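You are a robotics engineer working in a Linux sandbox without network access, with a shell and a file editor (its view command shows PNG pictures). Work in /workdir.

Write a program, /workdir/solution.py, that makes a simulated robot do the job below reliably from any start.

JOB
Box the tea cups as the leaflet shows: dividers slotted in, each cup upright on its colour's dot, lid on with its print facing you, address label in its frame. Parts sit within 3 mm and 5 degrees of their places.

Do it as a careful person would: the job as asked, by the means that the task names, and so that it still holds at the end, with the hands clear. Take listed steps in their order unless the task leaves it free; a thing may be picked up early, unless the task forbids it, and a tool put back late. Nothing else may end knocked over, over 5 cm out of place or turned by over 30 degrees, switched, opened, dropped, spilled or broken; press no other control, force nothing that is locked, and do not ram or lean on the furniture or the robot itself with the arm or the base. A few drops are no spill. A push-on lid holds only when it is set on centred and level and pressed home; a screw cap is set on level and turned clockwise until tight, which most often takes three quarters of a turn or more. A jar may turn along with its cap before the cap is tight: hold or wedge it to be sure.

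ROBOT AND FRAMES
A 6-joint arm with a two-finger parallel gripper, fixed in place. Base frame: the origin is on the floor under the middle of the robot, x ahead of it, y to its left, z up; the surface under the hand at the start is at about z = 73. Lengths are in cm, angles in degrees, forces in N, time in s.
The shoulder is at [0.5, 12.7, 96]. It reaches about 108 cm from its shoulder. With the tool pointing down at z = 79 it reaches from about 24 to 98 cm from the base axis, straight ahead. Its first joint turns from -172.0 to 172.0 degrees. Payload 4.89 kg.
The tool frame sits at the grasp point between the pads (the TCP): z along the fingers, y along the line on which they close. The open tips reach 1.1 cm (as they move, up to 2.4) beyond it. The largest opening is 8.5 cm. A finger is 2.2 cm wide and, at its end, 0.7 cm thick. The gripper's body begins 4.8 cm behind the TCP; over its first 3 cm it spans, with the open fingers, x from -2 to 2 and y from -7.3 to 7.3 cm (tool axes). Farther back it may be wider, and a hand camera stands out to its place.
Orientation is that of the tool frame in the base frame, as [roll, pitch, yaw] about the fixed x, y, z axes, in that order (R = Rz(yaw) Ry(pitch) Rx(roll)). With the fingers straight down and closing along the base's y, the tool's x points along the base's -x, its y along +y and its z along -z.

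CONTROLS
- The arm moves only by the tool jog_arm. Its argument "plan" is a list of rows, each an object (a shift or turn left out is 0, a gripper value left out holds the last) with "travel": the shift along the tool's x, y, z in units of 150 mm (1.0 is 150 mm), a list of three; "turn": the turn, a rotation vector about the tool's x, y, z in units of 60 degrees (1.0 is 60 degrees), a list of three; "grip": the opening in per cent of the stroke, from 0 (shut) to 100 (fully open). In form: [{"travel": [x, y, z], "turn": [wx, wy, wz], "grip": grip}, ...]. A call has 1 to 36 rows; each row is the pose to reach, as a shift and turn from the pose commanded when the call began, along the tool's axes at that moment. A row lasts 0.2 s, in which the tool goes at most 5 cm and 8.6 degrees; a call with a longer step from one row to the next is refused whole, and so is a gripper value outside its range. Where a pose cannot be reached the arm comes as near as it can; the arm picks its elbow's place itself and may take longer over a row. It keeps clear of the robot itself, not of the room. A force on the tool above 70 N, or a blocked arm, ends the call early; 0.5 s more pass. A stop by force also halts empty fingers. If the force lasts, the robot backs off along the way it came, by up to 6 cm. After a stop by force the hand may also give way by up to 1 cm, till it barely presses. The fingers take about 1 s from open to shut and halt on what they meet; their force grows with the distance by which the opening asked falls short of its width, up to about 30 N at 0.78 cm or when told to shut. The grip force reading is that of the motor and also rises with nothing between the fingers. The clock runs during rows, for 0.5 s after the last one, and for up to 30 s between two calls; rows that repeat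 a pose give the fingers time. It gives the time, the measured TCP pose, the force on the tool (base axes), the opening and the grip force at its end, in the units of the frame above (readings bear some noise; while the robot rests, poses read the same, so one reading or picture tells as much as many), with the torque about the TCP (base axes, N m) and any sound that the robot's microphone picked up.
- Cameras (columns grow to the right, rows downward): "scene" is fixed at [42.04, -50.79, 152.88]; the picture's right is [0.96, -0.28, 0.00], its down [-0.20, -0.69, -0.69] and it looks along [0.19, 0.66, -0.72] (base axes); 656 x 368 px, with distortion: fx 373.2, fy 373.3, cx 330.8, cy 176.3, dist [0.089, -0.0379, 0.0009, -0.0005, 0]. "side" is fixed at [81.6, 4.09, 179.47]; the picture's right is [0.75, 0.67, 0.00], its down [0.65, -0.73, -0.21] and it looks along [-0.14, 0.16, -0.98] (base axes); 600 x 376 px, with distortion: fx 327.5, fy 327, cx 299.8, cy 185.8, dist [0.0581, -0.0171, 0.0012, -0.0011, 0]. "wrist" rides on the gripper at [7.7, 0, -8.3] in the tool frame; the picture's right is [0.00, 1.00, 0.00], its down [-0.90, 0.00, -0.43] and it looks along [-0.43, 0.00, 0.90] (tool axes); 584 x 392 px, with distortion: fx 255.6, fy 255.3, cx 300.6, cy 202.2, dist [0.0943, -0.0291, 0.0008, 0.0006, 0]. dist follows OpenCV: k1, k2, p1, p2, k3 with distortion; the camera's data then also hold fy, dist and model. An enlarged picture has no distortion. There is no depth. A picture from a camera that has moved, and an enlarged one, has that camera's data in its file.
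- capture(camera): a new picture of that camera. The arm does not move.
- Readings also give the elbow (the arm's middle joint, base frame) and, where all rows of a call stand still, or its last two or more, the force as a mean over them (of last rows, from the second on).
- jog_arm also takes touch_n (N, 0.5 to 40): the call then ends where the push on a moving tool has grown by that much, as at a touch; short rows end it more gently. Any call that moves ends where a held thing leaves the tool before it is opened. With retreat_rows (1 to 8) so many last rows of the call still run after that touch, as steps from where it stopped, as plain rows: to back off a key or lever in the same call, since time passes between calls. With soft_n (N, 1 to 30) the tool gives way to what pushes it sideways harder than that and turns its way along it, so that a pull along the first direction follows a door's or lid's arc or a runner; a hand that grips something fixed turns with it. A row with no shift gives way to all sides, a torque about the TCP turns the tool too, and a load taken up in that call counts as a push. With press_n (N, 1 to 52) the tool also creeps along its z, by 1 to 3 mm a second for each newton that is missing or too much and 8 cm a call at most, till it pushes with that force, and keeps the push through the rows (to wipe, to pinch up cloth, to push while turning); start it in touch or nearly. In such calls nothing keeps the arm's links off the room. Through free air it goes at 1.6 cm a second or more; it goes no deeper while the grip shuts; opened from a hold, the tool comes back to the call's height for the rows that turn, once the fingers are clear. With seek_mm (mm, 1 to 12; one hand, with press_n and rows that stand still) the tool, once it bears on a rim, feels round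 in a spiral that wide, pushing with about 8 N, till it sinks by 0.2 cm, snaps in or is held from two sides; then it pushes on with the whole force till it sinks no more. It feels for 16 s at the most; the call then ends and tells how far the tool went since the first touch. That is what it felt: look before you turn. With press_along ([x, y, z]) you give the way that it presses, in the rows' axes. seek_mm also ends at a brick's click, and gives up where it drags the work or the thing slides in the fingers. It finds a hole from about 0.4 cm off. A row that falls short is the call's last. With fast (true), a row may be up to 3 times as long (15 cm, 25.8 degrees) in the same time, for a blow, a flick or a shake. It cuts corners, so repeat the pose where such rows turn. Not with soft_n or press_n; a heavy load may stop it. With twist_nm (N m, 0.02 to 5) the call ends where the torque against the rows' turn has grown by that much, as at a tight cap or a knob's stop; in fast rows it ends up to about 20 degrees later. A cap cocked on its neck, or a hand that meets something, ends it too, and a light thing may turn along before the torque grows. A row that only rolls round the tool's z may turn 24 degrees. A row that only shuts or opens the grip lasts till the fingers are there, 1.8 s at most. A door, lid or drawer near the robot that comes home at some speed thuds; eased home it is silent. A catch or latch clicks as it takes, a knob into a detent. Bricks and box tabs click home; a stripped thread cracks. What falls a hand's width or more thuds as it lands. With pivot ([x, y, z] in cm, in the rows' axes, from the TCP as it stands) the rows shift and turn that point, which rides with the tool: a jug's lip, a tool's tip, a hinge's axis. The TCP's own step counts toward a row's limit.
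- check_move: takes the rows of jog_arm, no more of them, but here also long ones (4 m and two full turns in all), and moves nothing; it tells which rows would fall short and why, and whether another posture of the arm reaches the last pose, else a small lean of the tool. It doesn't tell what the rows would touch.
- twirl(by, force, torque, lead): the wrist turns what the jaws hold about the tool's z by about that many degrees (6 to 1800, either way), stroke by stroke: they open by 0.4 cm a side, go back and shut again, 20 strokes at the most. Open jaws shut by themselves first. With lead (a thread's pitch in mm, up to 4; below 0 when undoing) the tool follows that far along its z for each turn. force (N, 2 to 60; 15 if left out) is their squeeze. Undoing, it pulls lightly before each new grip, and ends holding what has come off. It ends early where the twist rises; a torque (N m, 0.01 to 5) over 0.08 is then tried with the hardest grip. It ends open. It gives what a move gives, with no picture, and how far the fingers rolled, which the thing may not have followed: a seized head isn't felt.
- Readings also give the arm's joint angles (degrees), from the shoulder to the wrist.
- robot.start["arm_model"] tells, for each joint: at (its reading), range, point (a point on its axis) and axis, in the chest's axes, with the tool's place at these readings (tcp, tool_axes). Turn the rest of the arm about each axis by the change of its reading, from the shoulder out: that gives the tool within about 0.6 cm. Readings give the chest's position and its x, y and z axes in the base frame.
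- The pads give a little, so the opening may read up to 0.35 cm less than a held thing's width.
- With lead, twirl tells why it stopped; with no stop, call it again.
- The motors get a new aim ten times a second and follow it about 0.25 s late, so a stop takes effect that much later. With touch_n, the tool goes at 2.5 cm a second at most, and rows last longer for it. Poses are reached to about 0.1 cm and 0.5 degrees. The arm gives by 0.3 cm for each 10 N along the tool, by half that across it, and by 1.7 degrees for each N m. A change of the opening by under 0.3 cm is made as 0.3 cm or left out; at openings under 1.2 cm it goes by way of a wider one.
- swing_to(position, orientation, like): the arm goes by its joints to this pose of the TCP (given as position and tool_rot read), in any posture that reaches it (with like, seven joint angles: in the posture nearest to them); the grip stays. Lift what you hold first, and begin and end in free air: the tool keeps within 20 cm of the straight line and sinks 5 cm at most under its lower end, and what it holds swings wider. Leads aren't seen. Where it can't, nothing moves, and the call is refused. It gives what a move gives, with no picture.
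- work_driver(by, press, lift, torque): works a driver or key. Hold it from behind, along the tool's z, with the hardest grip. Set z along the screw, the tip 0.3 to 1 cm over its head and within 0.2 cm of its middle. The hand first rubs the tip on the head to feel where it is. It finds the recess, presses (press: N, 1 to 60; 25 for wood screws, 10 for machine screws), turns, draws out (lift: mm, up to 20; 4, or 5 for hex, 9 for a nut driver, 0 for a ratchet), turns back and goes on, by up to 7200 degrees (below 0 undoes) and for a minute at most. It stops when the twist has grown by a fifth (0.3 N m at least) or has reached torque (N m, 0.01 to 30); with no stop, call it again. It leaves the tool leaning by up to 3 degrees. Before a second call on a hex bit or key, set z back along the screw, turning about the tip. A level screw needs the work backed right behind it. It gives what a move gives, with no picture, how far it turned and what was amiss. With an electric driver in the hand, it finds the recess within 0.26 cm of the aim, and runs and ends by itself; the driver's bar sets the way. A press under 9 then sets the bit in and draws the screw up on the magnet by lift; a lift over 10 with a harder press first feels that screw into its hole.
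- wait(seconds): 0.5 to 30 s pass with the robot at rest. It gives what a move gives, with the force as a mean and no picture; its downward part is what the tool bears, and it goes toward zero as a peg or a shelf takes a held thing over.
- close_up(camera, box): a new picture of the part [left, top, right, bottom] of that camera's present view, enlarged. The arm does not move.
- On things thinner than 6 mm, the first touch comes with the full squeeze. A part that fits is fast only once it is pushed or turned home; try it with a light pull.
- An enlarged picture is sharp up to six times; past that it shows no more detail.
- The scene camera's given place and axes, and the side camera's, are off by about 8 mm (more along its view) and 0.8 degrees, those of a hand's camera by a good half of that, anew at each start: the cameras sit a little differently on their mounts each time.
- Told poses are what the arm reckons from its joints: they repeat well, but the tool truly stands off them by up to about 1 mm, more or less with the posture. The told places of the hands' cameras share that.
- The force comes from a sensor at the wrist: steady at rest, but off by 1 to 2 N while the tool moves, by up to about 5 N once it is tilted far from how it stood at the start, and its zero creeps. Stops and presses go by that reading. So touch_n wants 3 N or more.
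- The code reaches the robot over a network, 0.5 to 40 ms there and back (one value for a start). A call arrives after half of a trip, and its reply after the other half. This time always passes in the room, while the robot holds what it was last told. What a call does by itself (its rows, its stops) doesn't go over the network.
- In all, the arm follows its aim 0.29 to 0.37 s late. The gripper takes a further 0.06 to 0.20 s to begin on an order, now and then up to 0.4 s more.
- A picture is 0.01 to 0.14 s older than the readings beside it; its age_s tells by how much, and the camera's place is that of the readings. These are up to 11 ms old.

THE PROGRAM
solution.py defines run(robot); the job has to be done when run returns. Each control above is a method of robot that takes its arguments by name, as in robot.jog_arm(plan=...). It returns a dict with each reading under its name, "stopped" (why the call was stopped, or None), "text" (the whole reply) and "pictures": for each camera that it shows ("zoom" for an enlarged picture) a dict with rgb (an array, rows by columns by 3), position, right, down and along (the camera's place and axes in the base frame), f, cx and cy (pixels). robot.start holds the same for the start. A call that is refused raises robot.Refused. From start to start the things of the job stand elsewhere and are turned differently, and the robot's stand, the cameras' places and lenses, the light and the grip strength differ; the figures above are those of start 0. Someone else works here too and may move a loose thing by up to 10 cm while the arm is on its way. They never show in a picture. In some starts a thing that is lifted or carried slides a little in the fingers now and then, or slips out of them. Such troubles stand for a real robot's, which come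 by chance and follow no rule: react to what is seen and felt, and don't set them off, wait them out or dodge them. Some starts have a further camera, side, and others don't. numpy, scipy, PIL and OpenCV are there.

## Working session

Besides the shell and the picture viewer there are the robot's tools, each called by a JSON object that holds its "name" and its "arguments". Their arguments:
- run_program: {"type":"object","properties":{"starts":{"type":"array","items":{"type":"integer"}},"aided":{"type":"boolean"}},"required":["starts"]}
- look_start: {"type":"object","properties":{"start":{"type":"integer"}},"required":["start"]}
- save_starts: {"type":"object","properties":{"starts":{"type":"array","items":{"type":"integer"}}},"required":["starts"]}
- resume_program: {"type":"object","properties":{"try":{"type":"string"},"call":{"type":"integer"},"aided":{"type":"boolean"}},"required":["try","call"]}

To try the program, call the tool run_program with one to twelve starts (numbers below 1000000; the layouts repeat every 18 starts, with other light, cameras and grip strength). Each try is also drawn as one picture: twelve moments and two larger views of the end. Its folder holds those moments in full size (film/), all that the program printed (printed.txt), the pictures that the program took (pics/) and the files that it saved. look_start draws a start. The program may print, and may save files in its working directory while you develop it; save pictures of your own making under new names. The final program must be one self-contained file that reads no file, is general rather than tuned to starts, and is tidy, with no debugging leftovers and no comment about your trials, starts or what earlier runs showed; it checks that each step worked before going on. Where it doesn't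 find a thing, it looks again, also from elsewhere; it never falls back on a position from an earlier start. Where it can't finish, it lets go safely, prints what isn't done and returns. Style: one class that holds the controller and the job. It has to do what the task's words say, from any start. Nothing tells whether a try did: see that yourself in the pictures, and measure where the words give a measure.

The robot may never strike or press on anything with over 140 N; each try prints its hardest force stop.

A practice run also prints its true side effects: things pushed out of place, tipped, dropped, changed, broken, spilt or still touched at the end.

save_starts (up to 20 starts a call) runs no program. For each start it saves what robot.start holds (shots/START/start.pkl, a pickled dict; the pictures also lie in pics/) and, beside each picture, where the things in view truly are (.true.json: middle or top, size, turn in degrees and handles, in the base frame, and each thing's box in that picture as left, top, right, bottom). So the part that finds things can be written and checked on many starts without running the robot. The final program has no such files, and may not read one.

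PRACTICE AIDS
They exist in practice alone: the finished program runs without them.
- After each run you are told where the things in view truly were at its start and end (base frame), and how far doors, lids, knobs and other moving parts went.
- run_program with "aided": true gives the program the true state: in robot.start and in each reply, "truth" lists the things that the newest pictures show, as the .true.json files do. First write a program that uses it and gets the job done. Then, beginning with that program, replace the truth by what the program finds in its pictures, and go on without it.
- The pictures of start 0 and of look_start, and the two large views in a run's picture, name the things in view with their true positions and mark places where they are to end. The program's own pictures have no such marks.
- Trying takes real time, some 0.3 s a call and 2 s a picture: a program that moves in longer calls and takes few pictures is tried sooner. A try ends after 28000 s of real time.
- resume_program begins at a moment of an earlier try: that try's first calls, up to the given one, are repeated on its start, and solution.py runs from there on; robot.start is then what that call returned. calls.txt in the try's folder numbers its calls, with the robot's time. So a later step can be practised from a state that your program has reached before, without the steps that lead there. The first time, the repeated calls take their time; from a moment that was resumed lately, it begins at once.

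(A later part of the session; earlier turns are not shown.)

```bash
cd /workdir && cat src/20_ctrl.py
```

```text
class Trouble(Exception):
    """A step did not work."""


class CupBoxer:
    """The arm's controller and the packing job."""

    def __init__(self, robot):
        self.robot = robot
        self.reading = robot.start
        self.aim, self.aim_axes = self.pose()
        self.mount = np.zeros(6)
        self.balance = np.ones(3)
        self.table = TABLE_ABOUT
        self.box = self.box_axes = self.box_yaw = self.dot_colours = None
        self.lid = self.label = self.leaflet = self.ground = self.load = None
        self.cups, self.dividers, self.racks = [], [], []
        self.measure_arm(robot.start)

    # ---------------------------------------------------------------- the arm

    def measure_arm(self, start):
        """Link lengths from the arm's model."""
        model = start["arm_model"]
        points, axes = np.array(model["point"]), np.array(model["axis"])
        side = axes[1]

        def in_plane(vector):
            return np.linalg.norm(vector - side * (vector @ side))

        wrist = points[5] + axes[5] * ((points[6] - points[5]) @ axes[5])
        self.arm = SimpleNamespace(
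            shoulder=np.array(start["chest position"]) + points[0],
            length=in_plane(points[3] - points[1]) + in_plane(points[4] - points[3]),
            offset=(wrist - points[0]) @ side,
            link=np.linalg.norm(wrist - points[5]),
            tool=np.linalg.norm(np.array(model["tcp"]) - wrist))

    def posture(self, place, axes):
        """How the arm stands for a pose: the reach left over, the last joint's angle and the wrist's joints."""
        arm = self.arm
        wrist = place - axes[:, 2] * arm.tool
        out = wrist - arm.shoulder
        side = turn(Z, heading(out) - np.degrees(np.arcsin(min(1.0, arm.offset / flat(out))))) @ Y
        link = np.cross(axes[:, 2], side)
        link /= np.linalg.norm(link)
        bend = wrist - link * arm.link
        forearm = bend - side * arm.offset
        roll = np.degrees(np.arctan2(axes[:, 1] @ link, -axes[:, 0] @ link))
        return SimpleNamespace(spare=arm.length - np.linalg.norm(forearm - arm.shoulder), roll=roll,
                               joints=np.array([wrist, bend, (bend + forearm) / 2, forearm]))

    def reaches(self, place, axes, spare=0.3):
        posture = self.posture(place, axes)
        return posture.spare > spare and abs(posture.roll) < ROLL_LIMIT

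    def within_reach(self, place, axes, spare=1.0):
        """The place, drawn toward the robot as far as the arm needs."""
        place = np.array(place, float)
        inward = at_height(self.arm.shoulder - place, 0)
        inward /= np.linalg.norm(inward)
        for _ in range(200):
            if self.posture(place, axes).spare > spare:
                break
            place += inward * 0.25
        return place

    def pose(self):
        return (np.array(self.reading["position"], float),
                Rotation.from_euler("xyz", self.reading["tool_rot"], degrees=True).as_matrix())

    def follow(self, poses, opening=None, free=True, **options):
        """Run through the poses, one to a row. Returns why the arm stopped early, or None."""
        while poses:
            rows = []
            for place, axes in poses[:36]:
                rotation = turn_vector(self.aim_axes.T @ axes)
                if np.linalg.norm(rotation) > 140:
                    break
                rows.append({"travel": (self.aim_axes.T @ (place - self.aim) / 15).tolist(),
                             "turn": (rotation / 60).tolist()})
            if opening is not None:
                rows[0]["grip"] = float(np.clip(100 * opening / STROKE, 0, 100))
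            self.reading = self.robot.jog_arm(plan=rows, **options)
            self.aim, self.aim_axes = poses[len(rows) - 1]
            poses = poses[len(rows):]
            place, axes = self.pose()
            twist = turn_vector(axes @ self.aim_axes.T)
            miss = max(np.linalg.norm(place - self.aim) / 0.25, np.linalg.norm(twist) / 0.7)
            stop = self.reading["stopped"] or (free and miss > 3 and "the arm fell short")
            if stop or free:
                # The rows count from the robot's own aim, so the aim kept here is eased toward the readings.
                trust = 1.0 if stop or miss > 1 else 0.2
                self.aim = self.aim + trust * (place - self.aim)
                self.aim_axes = turn(twist, trust) @ self.aim_axes
            self.check_load()
            if stop:
                return stop
        return None

    def holds(self, width):
        return width - min(0.45, width / 2) < self.reading["opening"] < width + 0.3 and self.reading["finger_force"] > 5

    def check_load(self):
        """Raise a trouble if the thing that should be in the jaws is gone."""
        if self.load and not self.holds(self.load.width):
            load, self.load = self.load, None
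            self.set_jaws(0)
            if not self.holds(load.width):
                raise Trouble(f"{load.name} slipped out of the fingers")
            self.load = load

    def line(self, start, start_axes, place, axes, step):
        """Poses along a straight line; the tool rolls the way round that its last joint allows."""
        swing = turn_vector(rotation_onto(start_axes[:, 2], axes[:, 2]))
        roll = turn_vector((turn(swing, 1) @ start_axes).T @ axes)[2]
        joint_roll = self.posture(place, axes).roll - self.posture(start, start_axes).roll
        roll = joint_roll + wrap(roll - joint_roll)
        count = int(np.ceil(max(np.linalg.norm(place - start) / step,
                                np.hypot(roll, np.linalg.norm(swing)) / min(8.0, 3 * step + 2), 1)))
        return [(start + (place - start) * t, turn(swing, t) @ start_axes @ turn(Z, roll * t))
                for t in np.arange(1, count + 1) / count]

    def move(self, place, axes=None, opening=None, step=CARRY_STEP):
        """Go straight through free air."""
        poses = self.line(self.aim, self.aim_axes, place, self.aim_axes if axes is None else axes, step)
        self.go(poses, opening)

    def go(self, poses, opening=None):
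        stop = self.follow(poses + poses[-1:], opening)
        if stop:
            raise Trouble(f"a move ended early: {stop}")

    def home_in(self, place, axes):
        """Go to a pose nearby and take out what the arm is left off by."""
        for _ in range(3):
            self.move(place, axes, step=0.5)
            at, turned = self.pose()
            if np.linalg.norm(at - place) < 0.05 and np.linalg.norm(turn_vector(turned.T @ axes)) < 0.16:
                break
            self.aim, self.aim_axes = at, turned

    def travel(self, place, axes, height, opening=None):
        """Rise to this height over the table, cross over in front of the leaflet and come down to the pose."""
        start = at_height(self.aim, max(self.table + height, self.aim[2]))
        end = at_height(place, max(self.table + height, place[2]))
        corners = [(start, self.aim_axes), (end, axes), (place, axes)]
        if self.leaflet and (flat(end - start) > 6 or np.linalg.norm(turn_vector(axes.T @ self.aim_axes)) > 10):
            corners[1:1] = [(self.before_leaflet(*corner), corner[1]) for corner in corners[:2]]
        poses = [(self.aim, self.aim_axes)]
        for corner in corners:
            if np.linalg.norm(corner[0] - poses[-1][0]) > 0.01 or not np.allclose(corner[1], poses[-1][1]):
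                poses += self.line(*poses[-1], *corner, CARRY_STEP if self.load else FREE_STEP)
        self.go([(self.within_reach(p, a, 0.1), a) for p, a in poses[1:] or poses], opening)

    def before_leaflet(self, place, axes):
        """The place, drawn toward the robot till the hand can turn there without meeting the leaflet's plane."""
        points = np.array([place - Z * 7, place, place - axes[:, 2] * 8.5, *self.posture(place, axes).joints])
        gaps = self.over_leaflet(points) - [2.5, 6, 11, 8, 8, 8, 8]
        return place + X * min(0.0, gaps.min()) / np.sin(np.radians(LEAFLET_LEAN))

    def over_leaflet(self, points):
        return (points - self.leaflet.place) @ turn(Z, self.leaflet.yaw) @ turn(Y, -LEAFLET_LEAN) @ Z

    def lower(self, place, force=4, step=0.4):
        """Go to the place until the tool touches. Returns how far above it the tool ends."""
        self.follow(self.line(self.aim, self.aim_axes, place, self.aim_axes, step), touch_n=force, free=False)
        return self.pose()[0][2] - place[2]

    def set_jaws(self, opening):
        self.follow([(self.aim, self.aim_axes)] * 3, opening, free=False)

    def grip(self, place, width, name, askew=0.0):
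        """Come down to the place and close the jaws on a thing of this width.

        A thing that may sit askew, and so much wider, is raised a little so that the pads can square it up.
        """
        if self.lower(place, force=5, step=0.5) > 0.3:
            raise Trouble(f"the fingers met something above {name}")
        opening = self.reading["opening"]
        self.set_jaws(0)
        if askew and width - 0.45 < self.reading["opening"] < width + askew:
            self.aim = self.pose()[0]
            self.move(self.aim + Z, step=0.2)
        if not self.holds(width):
            self.lower(place)
            self.set_jaws(opening)
            raise Trouble(f"the jaws missed {name}")
        self.load = SimpleNamespace(name=name, width=width, place=place, axes=self.aim_axes)

    def release(self, play=1.3):
        """Open the jaws by the play and rise clear of what they held."""
        self.load = None
        self.set_jaws(self.reading["opening"] + play)
        self.move(self.within_reach(self.aim + Z * 4.5, self.aim_axes, 0.1), step=1.5)

    def slide_in(self, place, axes, enough, step=0.3, after_miss=None):
        """Lower the held part from just over its place till it is within enough of it, nudging it past rims."""
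        for x, y, twist in NUDGES:
            goal = place + self.box_axes @ [x, y, 0]
            self.home_in(at_height(goal, self.aim[2]), turn(Z, twist) @ axes)
            left = self.lower(goal - Z * 0.15, step=step) - 0.15
            if left < enough:
                return
            self.move(self.aim + Z * 0.8, step=0.4)
            if after_miss:
                after_miss(left)
        raise Trouble(f"{self.load.name} does not go into its place")

    def feel_in(self, place):
        """Lower the held part to its place; where it meets a rim, let the arm feel round for the way in."""
        for _ in range(4):
            if self.lower(place - Z * 0.3, step=0.3) < 1.3:
                return
            self.follow([(self.aim, self.aim_axes)] * 3, free=False, press_n=10, seek_mm=4)
            self.aim, self.aim_axes = self.pose()
        raise Trouble(f"{self.load.name} does not go into its place")

    def push_down(self, top, force):
        """Push with the shut fingertips on a surface that belongs at top. Returns how far above that it ends."""
        place = top + Z * tip_reach(0)
        self.travel(place + Z * 3.2, facing(self.box_yaw + 45), place[2] + 3.2 - self.table, 0)
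        return self.lower(place - Z * 0.8, force, 0.3) - 0.8

    def stand_clear(self):
        """Put a held thing back where it was taken, let go and rise."""
        with suppress(Trouble):
            if self.load:
                self.travel(self.load.place + Z * 4, self.load.axes, self.aim[2] - self.table + 7)
                self.slide_in(self.load.place, self.load.axes, 1.0)
        with suppress(Trouble):
            if self.load:
                self.release()
            self.move(self.within_reach(at_height(self.aim, max(self.aim[2], self.table + 16)), self.aim_axes, 0.1))

    # ---------------------------------------------------------------- the cameras

    def look(self):
        picture = self.robot.capture(camera="wrist")["pictures"]["wrist"]
        view = make_view(picture, self.mount, self.reading["opening"])
        view.rgb /= self.balance
        return view

    def viewpoint(self, target, distance, yaw=0.0, pitch=0.0, above=0.0):
        """The pose from which the wrist camera has the target at this distance, so many degrees above its middle."""
        axes = facing(yaw, pitch)
        sight = axes @ turn(Y, above - CAMERA_TILT) @ Z
        return target - sight * distance - axes @ CAMERA_AT, axes

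    def look_at(self, target, distance, yaw=0.0, pitch=0.0, above=0.0):
        """Look from that viewpoint, or from the nearest one that is in reach and clear, with the jaws open."""
        for pitch in np.arange(pitch, -46, -5):
            place, axes = self.viewpoint(target, distance, yaw, pitch, above)
            if flat(self.within_reach(place, axes) - place) < 0.1 * distance:
                break
        place = self.within_reach(place, axes)
        while self.leaflet and self.room(place, axes, STROKE) < 1.5:
            place = self.within_reach(place + Z - X / 2, axes)
        self.travel(place, axes, 18, STROKE)
        return self.look()

    # ---------------------------------------------------------------- the box

    def in_box(self, point):
        return self.box + np.asarray(point, float) @ self.box_axes.T

    def box_guesses(self):
        """Places where a picture shows something like the dots, the clearest first; then from further viewpoints."""
        views = [make_view(picture) for picture in self.robot.start["pictures"].values()]
        for y in (None, 10, -25, 40, -50):
            if y is not None:
                self.travel(np.array([60, y, self.table + 45]), facing(), 35, STROKE)
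                views = [self.look()]
            guesses = [find_dot_grid(view, [72, 0], (40, 70)) for view in views]
            for score, centre, yaw in sorted(guesses, key=lambda guess: -guess[0]):
                if score > 5.5:
                    yield centre, yaw

    def find_box(self):
        for centre, yaw in self.box_guesses():
            place, axes = self.viewpoint(centre, 38, 0, 12)
            self.travel(self.within_reach(place, axes), axes, 30, STROKE)
            score, centre, yaw = find_dot_grid(self.look(), centre, 25)
            if score > 6 and self.calibrate(centre, yaw):
                return
        raise Trouble("the box was not found")

    def calibrate(self, centre, yaw):
        """Fit the box's pose and the wrist camera's mounting to the dots, seen from several sides."""
        views = [self.look_at(centre, distance, side, pitch, 4) for side, pitch, distance in (
            (45, 15, 28), (90, 22, 33), (90, -8, 31), (0, 12, 25), (-45, 15, 28), (-90, 22, 33), (-90, -8, 31))]
        views += [self.look_at(centre + Y * y, 30, 0, 16, 4) for y in (-15, 15)]
        guesses = [find_dot_grid(view, centre, 16) for view in views]
        dots = [middle + CELLS @ turn(Z, turned).T for _, middle, turned in guesses]
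        state = np.concatenate([np.zeros(6), centre, [0, 0, yaw]])

        def layout(state):
            for view in views:
                remount(view, state[:6])
            return state[6:9] + CELLS @ turn(state[9:], 1).T

        for reach in (0.6, 0.3):
            seen = [(view, cell, find_dot(view, dot, reach)) for view, guess in zip(views, dots)
                    for cell, dot in enumerate(guess)]
            seen = [(view, cell, project(view, dot)) for view, cell, dot in seen if dot is not None]
            if len(seen) < 25:
                return False

            def misfit(state):
                model = layout(state)
                return np.concatenate([project(view, model[cell]) - pixel for view, cell, pixel in seen]
                                      + [0.2 * state[:6], 0.3 * state[9:11]])

            fit = least_squares(misfit, state, loss="cauchy" if reach < 0.5 else "soft_l1", f_scale=0.4)
            state = fit.x
            dots = [layout(state)] * len(views)
        if len({cell for _, cell, _ in seen}) < len(CELLS) or np.median(np.abs(fit.fun)) > 0.5:
            return False
        self.mount, self.box, self.box_yaw, self.box_axes = state[:6], state[6:9], state[11], turn(Z, state[11])
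        self.table = self.box[2] - FLOOR
        pixels = np.concatenate([view.rgb[::4, ::4].reshape(-1, 3) for view in views]) + 1
        self.balance = self.balance * np.median(pixels / pixels.mean(1, keepdims=True), axis=0)
        self.dot_colours = [self.dot_colour([view for view, c, _ in seen if c == cell], dots[0][cell])
                            for cell in range(len(CELLS))]
        return True

    @staticmethod
    def dot_colour(views, dot):
        """The dot's colour, taken against the floor round it."""
        points = dot + circle(16)[None] * np.array([0.5, 0.9, 1.8])[:, None, None]
        colours = [sample(view, points) for view in views]
        return colour_name(np.array([200 * rgb[:2] / np.median(rgb[2] + 1, axis=0) for rgb in colours]))
```

```bash
cd /workdir && sed -n 1,330p src/30_job.py
```

```text
    # ---------------------------------------------------------------- the table

    def on_table(self, point):
        """A place given along the box's axes from its middle, with its height over the table."""
        return self.in_box(point) - Z * FLOOR

    def beyond_box(self, points):
        local = (np.asarray(points) - self.box) @ self.box_axes
        return outside(local[..., 0], local[..., 1], BOX_HALF)

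    def survey(self, wide=False):
        """Look over the table round the box and note where the parts are."""
        xs, ys = ((-22, -3, 16), np.linspace(-40, 40, 5)) if wide else ((-14, 10), np.linspace(-30, 30, 4))
        views = [self.look_at(self.on_table([x, y, 5]), 44 if wide else 38, 0, 8, 8)
                 for row, x in enumerate(xs) for y in ys[::(-1) ** row]]
        half = np.array([40, 56] if wide else [31, 46])
        self.cups = self.upright_cups(views, self.on_table([-2, 0, 0]), half)
        self.dividers = self.standing_dividers(views)
        self.lid = self.lid_in(views, self.on_table([-2, 0, 0]), half + 4)
        label = find_label(views, self.on_table([-4, 0, LABEL_HEIGHT]), half - 2)
        self.label = label if label.score > 0.5 else None
        if self.leaflet is None:
            leaflet = find_leaflet(views, self.on_table([17, 0, 0.5]), (11, 50))
            self.leaflet = leaflet if leaflet.score > 0.4 else None
        self.note_fallen_cups(views, self.on_table([-2, 0, 0]), half)

    def note_fixtures(self):
        """The racks under the dividers, and the stretch of table that the box and the cups show to be there."""
        self.racks = [(at_height(divider.place, self.table + RACK_HEIGHT), divider.yaw, (0.2 * divider.length + 2, 1.2))
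                      for divider in self.dividers]
        places = (np.array([self.box] + [thing.place for thing in self.cups + self.dividers]) - self.box) @ self.box_axes
        self.ground = places.min(0) + 2, places.max(0) - 2

    def clearance(self, points, but=None):
        """For each point, about how far it is from the nearest thing on the table."""
        blocks = [(self.on_table([0, 0, WALL]), self.box_yaw, BOX_HALF + 0.8)] + self.racks
        if self.lid:
            blocks += [(self.lid.place, self.lid.yaw, LID_HALF),
                       (self.lid.place + Z * HANDLE_HEIGHT, self.lid.yaw, HANDLE_HALF)]
        if self.label:
            blocks.append((self.label.place, self.label.yaw, LABEL_HALF + 1))
        gaps = []
        for top, yaw, half in blocks:
            local = (points - top) @ turn(Z, yaw)
            gaps.append(np.maximum(outside(local[..., 0], local[..., 1], half), local[..., 2]))
        for cup in self.cups:
            if cup is not but:
                offset = points - cup_middle(cup)
                gaps.append(outside(offset @ cup.axis, np.linalg.norm(np.cross(offset, cup.axis), axis=-1),
                                    (CUP_HEIGHT / 2, CUP_RADIUS)))
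        if self.leaflet:
            beside = np.abs((points - self.leaflet.place) @ turn(Z, self.leaflet.yaw) @ Y) - LEAFLET_WIDTH / 2
            gaps.append(np.maximum(beside, self.over_leaflet(points)) - 0.4)
        return np.min(gaps, axis=0)

    def room(self, place, axes, opening, but=None):
        """The least gap round the hand and wrist on the way straight down to a pose."""
        rises = np.arange(0, 10, 3)[:, None, None] * Z
        hand, joints = place + hand_points(opening) @ axes.T, self.posture(place, axes).joints
        return min(min(self.clearance(points + rises, but).min(), points[:, 2].min() - self.table) - radius
                   for points, radius in ((hand, 0.0), (joints, 6.5)))

    def room_to_work(self, place, axes, opening, but=None):
        """The same gap, if the arm reaches the pose and can lift from it."""
        reached = self.reaches(place, axes) and self.reaches(place + Z * 4.5, axes, 0.1)
        return self.room(place, axes, opening, but) if reached else -np.inf

    # ---------------------------------------------------------------- the dividers

    def standing_dividers(self, views):
        centre, half = self.on_table([-4, 0, RACK_TOP]), (26, 42)
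        found = [d for d in find_dividers(views, centre, half, LONG) if d.score > 0.55 and self.beyond_box(d.place) > 0][:1]
        for divider in find_dividers(views, centre, half, SHORT):
            if divider.score > 0.45 and self.beyond_box(divider.place) > 0 and all(
                    flat(divider.place - other.place) > (LONG / 2 if other.length == LONG else 2) for other in found):
                found.append(divider)
        return found

    def slot_divider(self, length, top, yaw):
        """Fetch a divider and slide it into the grooves; its top edge is to end at top, along the yaw."""
        divider = next((divider for divider in self.dividers if divider.length == length), None)
        if divider is None:
            raise Trouble("no divider was found")
        self.dividers = [other for other in self.dividers if other is not divider]
        grip = np.array([0.0 if length == LONG else 2.2, 0.0, 1.7 - tip_reach(DIVIDER_THICKNESS)])
        sides = [side for side in wrap(divider.yaw + np.array([0, 180]))
                 if abs(self.posture(divider.place, facing(side)).roll) < ROLL_LIMIT - 8]
        divider.yaw = max(sides, key=lambda side: self.posture(divider.place + facing(side) @ grip, facing(side)).spare
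                          - 0.01 * abs(side - yaw))
        divider = measure_divider(self.look_at(divider.place, 13 + 0.44 * length, divider.yaw, 8, -3), divider)
        if divider is None:
            raise Trouble("a divider is not where it was seen")
        axes = facing(divider.yaw)
        place = divider.place + axes @ grip
        self.travel(place + Z * 3, axes, 12, 1.8)
        self.grip(place, DIVIDER_THICKNESS, "a divider")
        axes = facing(yaw)
        place = top + axes @ grip
        self.travel(place + Z * (DIVIDER_HEIGHT + 1.5), axes, 13.5)
        if length == LONG:
            enough, step, wall = 0.9, 0.3, self.box_axes @ X * (0.35 - BOX_HALF[0])
        else:
            enough, step = DIVIDER_HEIGHT / 2 + 0.05, 0.15
            wall = at_height(self.in_box(Y * (0.35 - BOX_HALF[1])) - top, 0)
        self.slide_in(place, axes, enough, step, partial(self.level_divider, place + Z * DIVIDER_HEIGHT, axes, wall))
        self.release()

    def level_divider(self, over, axes, wall, left):
        """A divider that did not stop at the rim's height has tilted in the fingers: press it level on a wall."""
        if abs(left - DIVIDER_HEIGHT + 0.2) > 0.3:
            self.travel(over + wall + Z * 3.2, axes, over[2] + 3.2 - self.table)
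            self.lower(over + wall - Z * 0.6, 10, 0.2)
            self.travel(over + Z, axes, over[2] + 1 - self.table)

    def divider_is_home(self, length, top, yaw):
        """Push on both halves of the divider and feel whether its top edge is level with the walls."""
        return all(-0.35 < self.push_down(top + turn(Z, yaw) @ X * side * 0.28 * length, 8) < 0.1 for side in (1, -1))

    # ---------------------------------------------------------------- the cups

    def upright_cups(self, views, centre, half):
        """The cups that stand on the table round the centre, and in the box."""
        cups = [cup for cup in find_cups(views, at_height(centre, self.table + CUP_HEIGHT), half)
                if self.beyond_box(cup.place) > 0]
        if self.beyond_box(centre) < np.min(half):
            cups += [cup for cup in find_cups(views, self.in_box(Z * CUP_HEIGHT), BOX_HALF + 3)
                     if self.beyond_box(cup.place) < 0 and cup.share > 0.5]
        return cups

    def note_fallen_cups(self, views, centre, half):
        """While cups are missing from the list, add those that lie on their sides on the table or on the box."""
        for rise, half in ((0, half), (WALL, BOX_HALF + 4), (FLOOR + CUP_HEIGHT, BOX_HALF + 4)):
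            if len(self.cups) < len(CELLS):
                for place, yaw, _ in find_fallen_cups(views, centre + Z * (rise + CUP_RADIUS), half):
                    if len(self.cups) < len(CELLS) and self.clearance(place - Z * 0.5) > 1.2:
                        self.cups += filter(None, [fit_fallen_cup(views, place, yaw)])

    def measure_fallen_cup(self, cup):
        """The lying cup, seen closely from three sides."""
        middle = cup_middle(cup)
        views = [self.look_at(middle, 24, yaw, 10, 10) for yaw in (-50, 0, 50)]
        self.cups = [other for other in self.cups if other is not cup]
        seen = fit_fallen_cup(views, middle, heading(cup.axis))
        if not seen or seen.colour != cup.colour:
            raise Trouble(f"a fallen {cup.colour} cup is not where it was seen")
        self.cups.append(seen)
        return seen

    def cup_near(self, place, distance):
        return min((cup for cup in self.cups if flat(cup.place - place) < distance), default=None,
                   key=lambda cup: flat(cup.place - place))

    def note_cups(self, view, near):
        """Bring the list of cups up to date with a picture; returns the cup that stands near a place, if any."""
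        found = [cup for cup in self.upright_cups([view], near, 13)
                 if flat(cup.place - near) < 2.4 or not self.cup_near(cup.place, 2.4)]
        self.cups = found + [cup for cup in self.cups if flat(cup.place - near) > 2.4]
        return self.cup_near(near, 2.4)

    @staticmethod
    def cup_grip(cup, axes):
        """Where the TCP goes to take the cup."""
        depth = 0.9 + 1.1 * np.linalg.norm(np.cross(axes[:, 2], cup.axis))
        return cup.place - cup.axis * depth - axes[:, 2] * (tip_reach(2 * CUP_RADIUS) - 1.0)

    def cup_play(self, cup):
        """How much wider than the cup the jaws are to stand round it."""
        return 0.75 if self.beyond_box(cup.place) < 0 else 1.8

    def plan_cup_grip(self, cup):
        """The tool axes, as nearly along the cup as may be, that reach it with room round the hand."""
        def cost(axes):
            slant = angle_between(-axes[:, 2], cup.axis)
            return (slant > 2) + slant / 45 + 4 * abs(axes[2, 1]) + abs(abs(heading(-axes[:, 0])) - 45) / 400

        if upright(cup):
            yaws, leans = np.arange(-175, 180, 5), (0, 12, -12, 24, -24)
        else:
            yaws, leans = heading(cup.axis) + np.array([0, 180]), range(-24, 25, 4)
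        best = (-2.0, None)
        for axes in sorted((facing(*angles) for angles in product(yaws, range(-65, 66, 5), leans)), key=cost):
            if 7.5 - cost(axes) < best[0]:
                break
            room = self.room_to_work(self.cup_grip(cup, axes), axes, 2 * CUP_RADIUS + self.cup_play(cup), cup)
            best = max(best, (12 * min(room, 0.5) + min(room, 1.5) - cost(axes), axes), key=lambda pair: pair[0])
        if best[1] is None:
            raise Trouble(f"there is no room to take a {cup.colour} cup")
        return best[1]

    def take_cup(self, cup):
        """Grip the cup, with fresh looks at it on the way. Returns the cup as it sits between the pads."""
        standing, colour = upright(cup), cup.colour
        if not standing:
            cup = self.measure_fallen_cup(cup)
        axes = self.plan_cup_grip(cup)
        for rise, height in ((9, 15), (4.5, 0)):
            self.travel(self.cup_grip(cup, axes) + Z * rise, axes, height, 2 * CUP_RADIUS + self.cup_play(cup))
            if standing:
                cup = self.note_cups(self.look(), cup.place)
            if cup is None or cup.colour != colour:
                raise Trouble(f"a {colour} cup is not where it was seen")
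        place = self.cup_grip(cup, axes)
        self.move(place + Z * 3.5)
        self.grip(place, 2 * CUP_RADIUS - 0.1, f"a {colour} cup", round(3 * abs(axes[2, 1]), 1))
        self.cups = [other for other in self.cups if other is not cup]
        squared = rotation_onto(cup.axis, cup.axis - axes[:, 1] * (axes[:, 1] @ cup.axis))
        pinch = axes[:, 2] * (tip_reach(2 * CUP_RADIUS) - 1.0)
        rim = self.aim + pinch + squared @ (cup.place - place - pinch)
        return SimpleNamespace(place=rim, axis=squared @ cup.axis, colour=colour)

    def put_cup(self, cup, rim, rotation):
        """Carry the held cup over, turned by the rotation, and set it down with its rim's middle at this place."""
        place, axes = rim + rotation @ (self.aim - cup.place), rotation @ self.aim_axes
        cup = SimpleNamespace(place=rim, axis=rotation @ cup.axis, colour=cup.colour)
        height = FLOOR + 2 * CUP_HEIGHT + 1.6 + place[2] - rim[2]
        self.travel(at_height(place, self.table + height), axes, height)
        if self.lower(place - Z * 0.3, step=0.5) > 1.6:
            raise Trouble(f"a {cup.colour} cup did not go down")
        self.release(self.cup_play(cup))
        self.cups.append(cup)

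    def free_spots(self, near):
        """Places on clear table where the upright hand reaches, the best first."""
        low, high = self.ground
        spots = self.on_table(level_grid(at_height((low + high) / 2, 0), (high - low)[:2] / 2, 1.5).reshape(-1, 3))
        gaps = self.clearance(spots + Z * 1.5) - CUP_RADIUS
        order = np.argsort(flat(spots - near) / 30 - np.minimum(gaps, 3.5))
        return [spots[k] for k in order if gaps[k] > 1 and self.reaches(spots[k] + Z * 7, facing(), 3)]

    def set_cup_aside(self, cup):
        """Stand the held cup on clear table; if the hand is too slanted for that, lay it with its mouth to the robot."""
        spots = self.free_spots(cup.place)[:120:3]
        for righting, middle, yaws in (
                (rotation_onto(cup.axis, Z), CUP_HEIGHT / 2, (0, 30, -30, 60, -60, 90, -90, 135, -135, 180)),
                (turn(Z, 180 - heading(cup.axis)), CUP_RADIUS, (0, 25, -25, 50, -50))):
            best = (0.3, None, None)
            for spot, yaw in product(spots, yaws):
                rotation = turn(Z, yaw) @ righting
                rim = spot + Z * middle + rotation @ cup.axis * CUP_HEIGHT / 2
                room = self.room_to_work(rim + rotation @ (self.aim - cup.place), rotation @ self.aim_axes, STROKE - 2)
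                best = max(best, (min(room, 1.5) - abs(yaw) / 500, rim, rotation), key=lambda entry: entry[0])
                if best[0] > 1.2:
                    break
            if best[1] is not None:
                self.put_cup(cup, *best[1:])
                return
        raise Trouble(f"there is no room to set a {cup.colour} cup down")

    def loose_cup(self, colour):
        """The cup of this colour to pack next."""
        packed = [self.cup_near(self.in_box(CELLS[cell]), 2) for cell, dot in enumerate(self.dot_colours) if dot == colour]
        cups = [cup for cup in self.cups if cup.colour == colour and all(cup is not other for other in packed)]
        if not cups:
            raise Trouble(f"no {colour} cup was found")
        return min(cups, key=lambda cup: (not upright(cup), flat(cup.place - self.arm.shoulder)))

    def pack_cup(self, cell):
        """Bring a cup to the cell; one that the upright hand can't take is first set down where it can."""
        colour, rim = self.dot_colours[cell], self.in_box(CELLS[cell] + Z * CUP_HEIGHT)
        for _ in range(5):
            on_box = next((cup for cup in self.cups if not upright(cup) and self.beyond_box(cup_middle(cup)) < 1), None)
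            cup = self.take_cup(on_box or self.cup_near(rim, 2) or self.loose_cup(colour))
            if cup.colour == colour and cup.axis[2] > 0.99 and self.aim_axes[2, 2] < -0.999:
                yaw = heading(-self.aim_axes[:, 0]) - self.box_yaw
                self.put_cup(cup, rim, turn(Z, np.copysign(45, yaw) - yaw))
                return
            self.set_cup_aside(cup)

    def cup_is_home(self, cell):
        """Look whether a cup of the dot's colour stands upright on it."""
        rim = self.in_box(CELLS[cell] + Z * CUP_HEIGHT)
        if np.linalg.norm(self.aim - rim - Z * 5) > 1.5:
            self.travel(rim + Z * 5, facing(self.box_yaw), 16)
        self.set_jaws(STROKE)
        cup = self.note_cups(self.look(), rim)
        return bool(cup) and cup.colour == self.dot_colours[cell] and flat(cup.place - rim) < 0.22

    # ---------------------------------------------------------------- the lid

    def lid_in(self, views, centre, half):
        """The lid, lying on the table or on something."""
        for rise in (0, 2, 4.5, 7.5):
            lid = find_lid(views, at_height(centre, self.table + LID_HEIGHT + rise), half)
            if lid.score > 1.0:
                lid.axes = turn(Z, lid.yaw)
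                return lid
        return None

    def measure_lid(self, near):
        """Look closely at the lid whose top is near this place."""
        views = [self.look_at(near, 26, 0, 12, 8)]
        self.lid = self.lid_in(views, near, 24)
        if self.lid:
            frame = self.lid.place + self.lid.axes @ X * FRAME_AT
            views += [self.look_at(frame + Y * y, 19, 0, 18, 4) for y in (-6, 6)]
            self.lid = fit_lid(views, self.lid, (1.2, 0.6, 0.3, 0.15))
        return self.lid

    def close_lid(self):
        lid = self.lid and self.measure_lid(self.lid.place)
        if not lid:
            raise Trouble("the lid was not found")
        hold = Z * (HANDLE_HEIGHT + tip_reach(2 * HANDLE_HALF[1]) - 2.0)
        self.travel(lid.place + lid.axes @ (hold + Z * 4), lid.axes @ facing(180), lid.place[2] - self.table + 9, 4.5)
        lid = fit_lid([self.look()], lid, (0.6, 0.3, 0.15))
        if not lid:
            raise Trouble("the lid is not where it was seen")
        self.grip(lid.place + lid.axes @ hold, 2 * HANDLE_HALF[1], "the lid")
        seat, seat_axes = self.on_table([0, 0, LID_SEAT + LID_HEIGHT]), turn(Z, self.box_yaw - 90)
        place, axes = seat + hold, seat_axes @ facing(180)
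        self.travel(place + Z * 8.2, axes, max(place[2] + 8.2, self.aim[2] + 3) - self.table)
        at, turned = self.pose()
        lid = fit_lid([self.look()], SimpleNamespace(place=at - hold, axes=turned @ facing(180).T), (1.2, 0.6, 0.3, 0.15))
        if not lid:
            raise Trouble("the lid has shifted in the fingers")
        axes = axes @ turn(Y, -turn_vector(turned.T @ lid.axes @ facing(180))[1])
        place = seat + axes @ turned.T @ (at - lid.place)
        self.home_in(place + Z * 8, axes)
        if self.lower(place + Z * (WALL - LID_SEAT + 1.0)) > 0.3:
            raise Trouble("the lid does not pass the cups")
        self.feel_in(place)
        self.lower(self.aim - Z * 1.5, 15, 0.3)
        self.release(3)
        self.lid = SimpleNamespace(place=seat, axes=seat_axes, yaw=self.box_yaw - 90)

    def lid_is_home(self):
        """Look whether the lid sits on the box the right way round, and push both its ends home."""
        seat = self.on_table([0, 0, LID_SEAT + LID_HEIGHT])
        lid = self.measure_lid(seat)
```

```bash
cd /workdir && sed -n 330,500p src/30_job.py
```

```text
        lid = self.measure_lid(seat)
        if not lid or flat(lid.place - seat) > 0.5 or abs(wrap(lid.yaw - self.box_yaw + 90)) > 3:
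            return False
        heights = [self.push_down(seat + self.box_axes @ Y * y, 12) for y in (FRAME_AT, -FRAME_AT)]
        return max(np.abs(heights)) < 0.25

    # ---------------------------------------------------------------- the label

    def holds_label(self):
        return 0.01 < self.reading["opening"] < 0.3

    def measure_label(self):
        """Look closely at the label on its block, from one side after another till its outline is clear."""
        for yaw, pitch in ((0, 20), (0, 0), (60, 15), (-60, 15)) if self.label else ():
            view = self.look_at(self.label.place, 17, yaw, pitch, 4)
            label = fit_label(view, find_label([view], self.label.place, 12), (-1, 0))
            if label:
                return label
        raise Trouble("the label was not found")

    def take_label(self):
        """Pinch the end of the label that stands out over its block; the hand follows that end as it turns up."""
        label = self.measure_label()
        axes = pinching(label.yaw, 45)
        fold = label.place - turn(Z, label.yaw) @ X * LABEL_THIRD / 2

        def place(opening):
            return fold - axes[:, 2] * (tip_reach(opening) + np.sqrt(LABEL_THIRD ** 2 - opening ** 2 / 4) - LABEL_PINCH)

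        self.travel(place(3.5) - axes[:, 2] * 3.5, axes, 20, 5.0)
        self.move(place(3.5), step=0.7)
        for opening in (3.5, 3.0, 2.4, 1.6):
            self.move(place(opening), opening=opening)
        self.move(place(0))
        self.set_jaws(0)
        self.move(self.aim + Z * 5)

    def frame(self):
        """The label's place on the closed box."""
        middle = self.on_table([0, -FRAME_AT, LID_SEAT + LID_HEIGHT])
        return SimpleNamespace(place=middle, yaw=self.box_yaw - 90)

    def label_miss(self, view, label):
        """How far the label lies off the frame in a picture, along it and across, and its turn; None for no label."""
        frame = fit_level([view], rectangle(FRAME_HALF), self.frame(), (0.5, 0.25, 0.12), gold_line)
        frame = frame if frame.share > 0.4 else self.frame()
        return label and ((label.place - frame.place) @ turn(Z, frame.yaw), wrap(label.yaw - frame.yaw))

    def lay_label(self):
        """Let the label down into the frame, far end first, and again till it lies right; then stand the hand up."""
        goal = self.frame()
        goal.pinch = LABEL_PINCH - 0.1
        place, axes = label_path(goal, LETTING_DOWN)[0]
        self.travel(place + Z * 0.6, axes, 22)
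        for tries_left in range(7, -1, -1):
            if not self.holds_label():
                raise Trouble("the label is not in the fingers")
            self.go(label_path(goal, LETTING_DOWN))
            view = self.look()
            miss = self.label_miss(view, fit_label(view, self.frame(), (1,), 1.0))
            if not tries_left or miss and flat(miss[0]) < 0.13 and abs(miss[1]) < 1.5:
                break
            self.go(label_path(goal, LETTING_DOWN[::-1]))
            if miss:
                (beyond, beside, _), turned = miss
                goal.pinch = np.clip(goal.pinch - beyond, 0.2, 1.9)
                goal.place = goal.place - turn(Z, goal.yaw) @ Y * 0.8 * beside
                goal.yaw -= 0.7 * turned
        self.go(label_path(goal, STANDING_UP))

    def leave_label(self):
        """Press the label on with the front fingertip, and draw the other finger off its glued side."""
        self.set_jaws(0.6)
        self.lower(self.aim - Z * 2.4, 8, 0.2)
        self.move(self.aim + self.box_axes @ [0, 0.8, 3.2], step=0.15)
        self.move(self.aim + Z * 4)

    def stick_label(self):
        """Fetch the label and lay it in its frame, again if it stays on a finger."""
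        self.take_label()
        for _ in range(3):
            self.lay_label()
            self.leave_label()
            self.set_jaws(0)
            if not self.holds_label():
                return

    def label_on_lid(self):
        """How far off the middle of its frame the whole label lies, and its turn; None if it is not there."""
        middle = self.frame().place
        view = self.look_at(middle, 16, 0, 20, 4)
        return self.label_miss(view, fit_label(view, find_label([view], middle, 7), (-1, 0, 1)))

    def label_lies_right(self):
        miss = self.label_on_lid()
        return bool(miss) and flat(miss[0]) < 0.3 and abs(miss[1]) < 5

    def label_is_home(self):
        """Look whether the label lies in its frame, press it on all over and look again."""
        if not self.label_lies_right():
            return False
        for third in (-1, 0, 1):
            for side in (-1, 1):
                self.push_down(self.frame().place + self.box_axes @ [1.2 * side, third * LABEL_THIRD, 0], 10)
        return self.label_lies_right()

    # ---------------------------------------------------------------- the job

    def steps(self):
        """The leaflet's steps, each a list of parts with how the part is put in and how that is checked."""
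        def part(name, put, check, *arguments):
            return SimpleNamespace(name=name, put=partial(put, *arguments), check=partial(check, *arguments), tries=0)

        def divider(name, length, y, yaw):
            top = self.on_table([0, y, FLOOR + DIVIDER_HEIGHT])
            return part(name, self.slot_divider, self.divider_is_home, length, top, self.box_yaw + yaw)

        cups = [part(f"cup {cell + 1} ({colour})", self.pack_cup, self.cup_is_home, cell)
                for cell, colour in enumerate(self.dot_colours)]
        return [[divider("the long divider", LONG, 0, 90)],
                [divider(f"short divider {k + 1}", SHORT, y, 0) for k, y in enumerate(NOTCHES)],
                cups[:5], cups[5:],
                [part("the lid", self.close_lid, self.lid_is_home)],
                [part("the label", self.stick_label, self.label_is_home)]]

    def complete(self, parts):
        """Put in the parts of one step and strike them off. One that fails its check gets another turn at the end."""
        while parts:
            part = parts[0]
            trouble = Trouble(f"{part.name} does not sit in its place")
            try:
                part.put()
            except Trouble as raised:
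                trouble = raised
                self.stand_clear()
            with suppress(Trouble):
                if part.check():
                    parts.pop(0)
                    continue
            part.tries += 1
            if part.tries == TRIES:
                raise trouble
            parts.append(parts.pop(0))
            self.survey(wide=part.tries % 2 == 0)

    def work(self):
        steps = []
        try:
            self.find_box()
            self.survey()
            self.note_fixtures()
            steps = self.steps()
            for parts in steps:
                self.complete(parts)
            print("Done: the cups are boxed, the lid is on and the label is in its frame.")
        except (Trouble, self.robot.Refused) as trouble:
            left = ", ".join(part.name for parts in steps for part in parts)
            print(f"Stopped: {trouble}. Not done: {left or 'the dividers, the cups, the lid, the label'}.")
        with suppress(self.robot.Refused):
            self.stand_clear()


def run(robot):
    CupBoxer(robot).work()
```

```bash
cd /workdir && cat src/10_geom.py; cat dev/log.py dev/full.py dev/hooks.py | head -150
```

```text
def turn(axis, degrees):
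    """Rotation matrix about a unit axis."""
    return Rotation.from_rotvec(np.asarray(axis, float) * degrees, degrees=True).as_matrix()


def turn_vector(matrix):
    return Rotation.from_matrix(matrix).as_rotvec(degrees=True)


def facing(yaw=0.0, pitch=0.0, lean=0.0):
    """Tool axes, fingers down. At yaw 0 the camera is on the robot's side; pitch below 0 points away from it.

    The lean is the slope of the line on which the jaws close.
    """
    return Rotation.from_euler("ZXY", [yaw, lean, pitch], degrees=True).as_matrix() * [-1.0, 1.0, -1.0]


def heading(vector):
    return np.degrees(np.arctan2(vector[1], vector[0]))


def wrap(angle, period=360.0):
    return (angle + period / 2) % period - period / 2


def angle_between(first, second):
    return np.degrees(np.arctan2(np.linalg.norm(np.cross(first, second)), first @ second))


def rotation_onto(first, second):
    """The least rotation that turns the first direction into the second."""
    axis = np.cross(first, second)
    return turn(axis / max(np.linalg.norm(axis), 1e-12), angle_between(first, second))


def flat(vector):
    """Length in the horizontal plane."""
    return np.linalg.norm(np.asarray(vector)[..., :2], axis=-1)


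def at_height(point, z):
    return np.array([point[0], point[1], z], float)


def tip_reach(opening):
    """How far the fingertips stand beyond the TCP at this opening."""
    return np.sqrt(5.71 ** 2 - (opening / 2 - 0.6) ** 2) - 3.28


def circle(count):
    angles = np.arange(count) * 2 * np.pi / count
    return np.stack([np.cos(angles), np.sin(angles), np.zeros(count)], 1)


def make_view(picture, mount=np.zeros(6), opening=STROKE):
    """A picture with its camera model; mount corrects the told place and axes of the camera."""
    left, _, right = np.linalg.svd(np.array([picture[k] for k in ("right", "down", "along")], float).T)
    view = SimpleNamespace(
        rgb=np.asarray(picture["rgb"], np.float32), opening=opening,
        told_place=np.array(picture["position"], float), told_axes=left @ right,
        focal=np.array([picture["f"], picture.get("fy", picture["f"])], float),
        middle=np.array([picture["cx"], picture["cy"]], float),
        dist=np.array(picture.get("dist", np.zeros(5)), float))
    remount(view, mount)
    return view


def remount(view, mount):
    view.place = view.told_place + view.told_axes @ mount[:3]
    view.axes = view.told_axes @ Rotation.from_rotvec(mount[3:], degrees=True).as_matrix()


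def project(view, points):
    """Pixels of the points; those behind or far beside the camera land outside the picture."""
    local = (np.asarray(points, float) - view.place) @ view.axes
    depth = np.maximum(local[..., 2], 1e-3)
    x, y = local[..., 0] / depth, local[..., 1] / depth
    k1, k2, p1, p2, k3 = view.dist
    r = np.minimum(x * x + y * y, 2.5)
    gain = 1 + r * (k1 + r * (k2 + r * k3))
    bent = np.stack([x * gain + np.clip(2 * p1 * x * y + p2 * (r + 2 * x * x), -0.1, 0.1),
                     y * gain + np.clip(2 * p2 * x * y + p1 * (r + 2 * y * y), -0.1, 0.1)], -1)
    return np.clip(bent * view.focal + view.middle, -1e4, 1e4)


def in_picture(view, points, border=2):
    pixels = project(view, points)
    return np.all((pixels >= border) & (pixels <= np.array(view.rgb.shape[1::-1]) - 1 - border), axis=-1)


def sample(view, points):
    """Colours at a two-dimensional array of points."""
    pixels = project(view, points).astype(np.float32)
    colours = cv2.remap(view.rgb, pixels[..., 0], pixels[..., 1], cv2.INTER_CUBIC, borderMode=cv2.BORDER_REPLICATE)
    return np.clip(colours, 0, 255)


def level_grid(centre, half, step):
    """Points of a level plane round the centre; rows run along x and columns along y."""
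    xs, ys = (np.arange(-int(h / step), int(h / step) + 1) * step for h in np.broadcast_to(half, 2))
    return np.asarray(centre, float) + xs[:, None, None] * X + ys[None, :, None] * Y


def saturation(rgb):
    return (rgb.max(-1) - rgb.min(-1)) / (rgb.max(-1) + 12)


def hue(rgb):
    return np.degrees(np.arctan2(np.sqrt(3) * (rgb[..., 1] - rgb[..., 2]),
                                 2 * rgb[..., 0] - rgb[..., 1] - rgb[..., 2])) % 360


def colour_name(rgb):
    """The name of the prevailing colour among the samples."""
    rgb = np.median(rgb.reshape(-1, 3), axis=0)
    if (rgb.max() - rgb.min()) / (rgb.max() + 3) < 0.36:
        return "white"
    return min(HUES, key=lambda name: abs(wrap(hue(rgb) - HUES[name])))


def radii(radius, step):
    """Offsets of a square kernel as complex numbers."""
    ticks = np.arange(-int(radius / step) - 1, int(radius / step) + 2) * step
    return ticks[:, None] + 1j * ticks[None, :]


def peak_offsets(score, offsets):
    """For each row of scores, the offset of its peak (between the samples) and the peak's height."""
    rows = np.arange(len(score))
    best = np.clip(np.argmax(score, 1), 1, score.shape[1] - 2)
    before, peak, after = score[rows, best - 1], score[rows, best], score[rows, best + 1]
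    shift = np.clip(0.5 * (after - before) / np.maximum(2 * peak - before - after, 1e-9), -1, 1)
    return offsets[best] + shift * (offsets[1] - offsets[0]), peak


def find_dot_grid(view, centre, half):
    """The likeliest middle and turn of the two rows of coloured dots, with a score."""
    step = 0.25
    grid = level_grid(at_height(centre, TABLE_ABOUT + FLOOR), half, step)
    rgb = sample(view, grid)
    vivid = np.clip(saturation(rgb), 0.2, 0.5) / 0.3 * in_picture(view, grid)
    r = np.abs(radii(2.3, step))
    inner, outer = r < 1.1, (r > 1.7) & (r < 2.3)
    spots = np.clip(fftconvolve(vivid, inner / inner.sum() - outer / outer.sum(), "same"), 0, 0.7)
    best = (0.0, None, 0.0)
    for yaw in range(-30, 31, 3):
        score = sum(ndimage.shift(spots, -cell[:2] / step, order=0) for cell in CELLS @ turn(Z, yaw).T) / 0.7
        index = np.unravel_index(np.argmax(score), score.shape)
        if score[index] > best[0]:
            best = (score[index], grid[index], float(yaw))
    return best


def find_dot(view, centre, reach):
    """The middle of the dark ring round a dot near this place, or None where too little of it shows."""
    rays = circle(40)
    for span in (reach, 0.3, 0.25):
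        offsets = np.linspace(max(DOT_RADIUS - span, 0.3), DOT_RADIUS + span, 41)
        points = centre + rays[:, None] * offsets[None, :, None]
        if not in_picture(view, points).all():
            return None
        light = np.log(sample(view, points).max(-1) + 10)
        ridge = ndimage.gaussian_filter1d(light, 0.08 / (offsets[1] - offsets[0]), axis=1, order=2, mode="nearest")
        ring = centre + rays * peak_offsets(ridge, offsets)[0][:, None]
        fit = least_squares(lambda p: np.append(flat(ring[:, :2] - p[:2]) - p[2], 0.3 * (p[2] - DOT_RADIUS)),
                            [centre[0], centre[1], DOT_RADIUS], loss="cauchy", f_scale=0.04)
        centre = at_height(fit.x, centre[2])
    return centre if np.mean(np.abs(fit.fun) < 0.06) > 0.8 and abs(fit.x[2] - DOT_RADIUS) < 0.15 else None




# ---- debug harness
import pickle, sys, traceback
_n=[0]; _log=open('log.txt','w')
def _f(x):
    if isinstance(x,np.ndarray): return str(np.round(x,2).tolist()) if x.size<=4 else ('R%s'%np.round(Rotation.from_matrix(x).as_euler('xyz',degrees=True)).tolist() if x.shape==(3,3) else 'arr')
    if isinstance(x,(float,np.floating)): return '%.2f'%x
    if isinstance(x,SimpleNamespace): return 'view' if hasattr(x,'rgb') else '{'+' '.join(k+'='+_f(v) for k,v in vars(x).items())+'}'
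    if isinstance(x,(list,tuple)): return '['+' '.join(map(_f,x))+']'
    if callable(x): return 'fn'
    return str(x)
def L(*a): print(*a,file=_log,flush=True)
class _Counting:
    def __init__(s,r,n0=0): s.r=r; s.start=r.start; s.Refused=r.Refused; s.n=n0
    def __getattr__(s,k):
        f=getattr(s.r,k)
        def g(**kw):
            out=f(**kw); s.n+=1
            if k=='jog_arm':
                L('    #%d'%s.n,'t',out['t'],len(kw['plan']),{a:b for a,b in kw.items() if a!='plan'} or '',out['position'],out['tool_rot'],'F',out.get('mean force',out['ft_force']),'M',out['moment'],'o',out['opening'],out['finger_force'],(out['stopped'] or '')[:110],*[l for l in out['text'].split('\n') if any(w in l for w in ('sound','heard','short','thud','click'))])
            return out
        return g
def _wrap(name,save=False):
    f=getattr(CupBoxer,name)
    def g(s,*a,**k):
        L('>',name,*map(_f,a),'#%d'%s.robot.n)
        if save: pickle.dump({k:v for k,v in vars(s).items() if k not in ('robot','views')},open('state%d.pkl'%s.robot.n,'wb'))
        try: out=f(s,*a,**k)
        except Trouble as e:
            L('!!',name,e)
            if not getattr(e,'told',0): print('!!',name,'#%d'%s.robot.n,str(e)[:150]); e.told=1
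            raise
        if name.endswith('is_home') and not out: print('!! not home',name,'#%d'%s.robot.n)
        if out is not None and name not in('survey',): L('<',name,_f(out))
        if name=='survey': [L('   <',_f(x)) for x in s.cups+s.dividers+[s.lid,s.label,s.leaflet]]
        if name=='find_box': L('<',_f(s.box),_f(s.box_yaw),s.mount.round(2),s.balance.round(2),s.dot_colours)
        return out
    setattr(CupBoxer,name,g)
def _wrapf(name):
    f=globals()[name]
    def g(*a,**k):
        out=f(*a,**k); L('  =',name,_f(out)); return out
    globals()[name]=g
_look=CupBoxer.look
def look(s,*a,**k):
    v=_look(s,*a,**k); who=sys._getframe(1); 
    while who.f_code.co_name in ('look_at','<listcomp>','g'): who=who.f_back
    who=who.f_code.co_name; L('  look',who,'#%d'%s.robot.n)
    if who not in ('calibrate','find_box'):
        w=SimpleNamespace(**vars(v)); w.rgb=np.clip(v.rgb,0,255).astype(np.uint8); w.tool=s.pose(); n='v%03d_%s'%(s.robot.n,who)
        pickle.dump(w,open(n+'.pkl','wb'))
    return v
CupBoxer.look=look
exec(open('/workdir/dev/hooks.py').read())
_run=run
def run(robot): _run(_Counting(robot))
for _k in ('slot_divider','pack_cup','close_lid','stick_label'):
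    if hasattr(CupBoxer,_k): _wrap(_k,True)
for _k in ('find_box','survey','take_cup','put_cup','plan_cup_grip','set_cup_aside','lower','measure_lid','take_label','stand_clear','note_cups','push_down','divider_is_home','cup_is_home','lid_is_home','label_is_home','slide_in','feel_in','level_divider','measure_label','measure_fallen_cup','label_miss','lay_label','leave_label'):
    if hasattr(CupBoxer,_k): _wrap(_k)
for _k in ('measure_divider','fit_level','fit_lid','fit_fallen_cup','fit_label'):
    if _k in globals(): _wrapf(_k)
```

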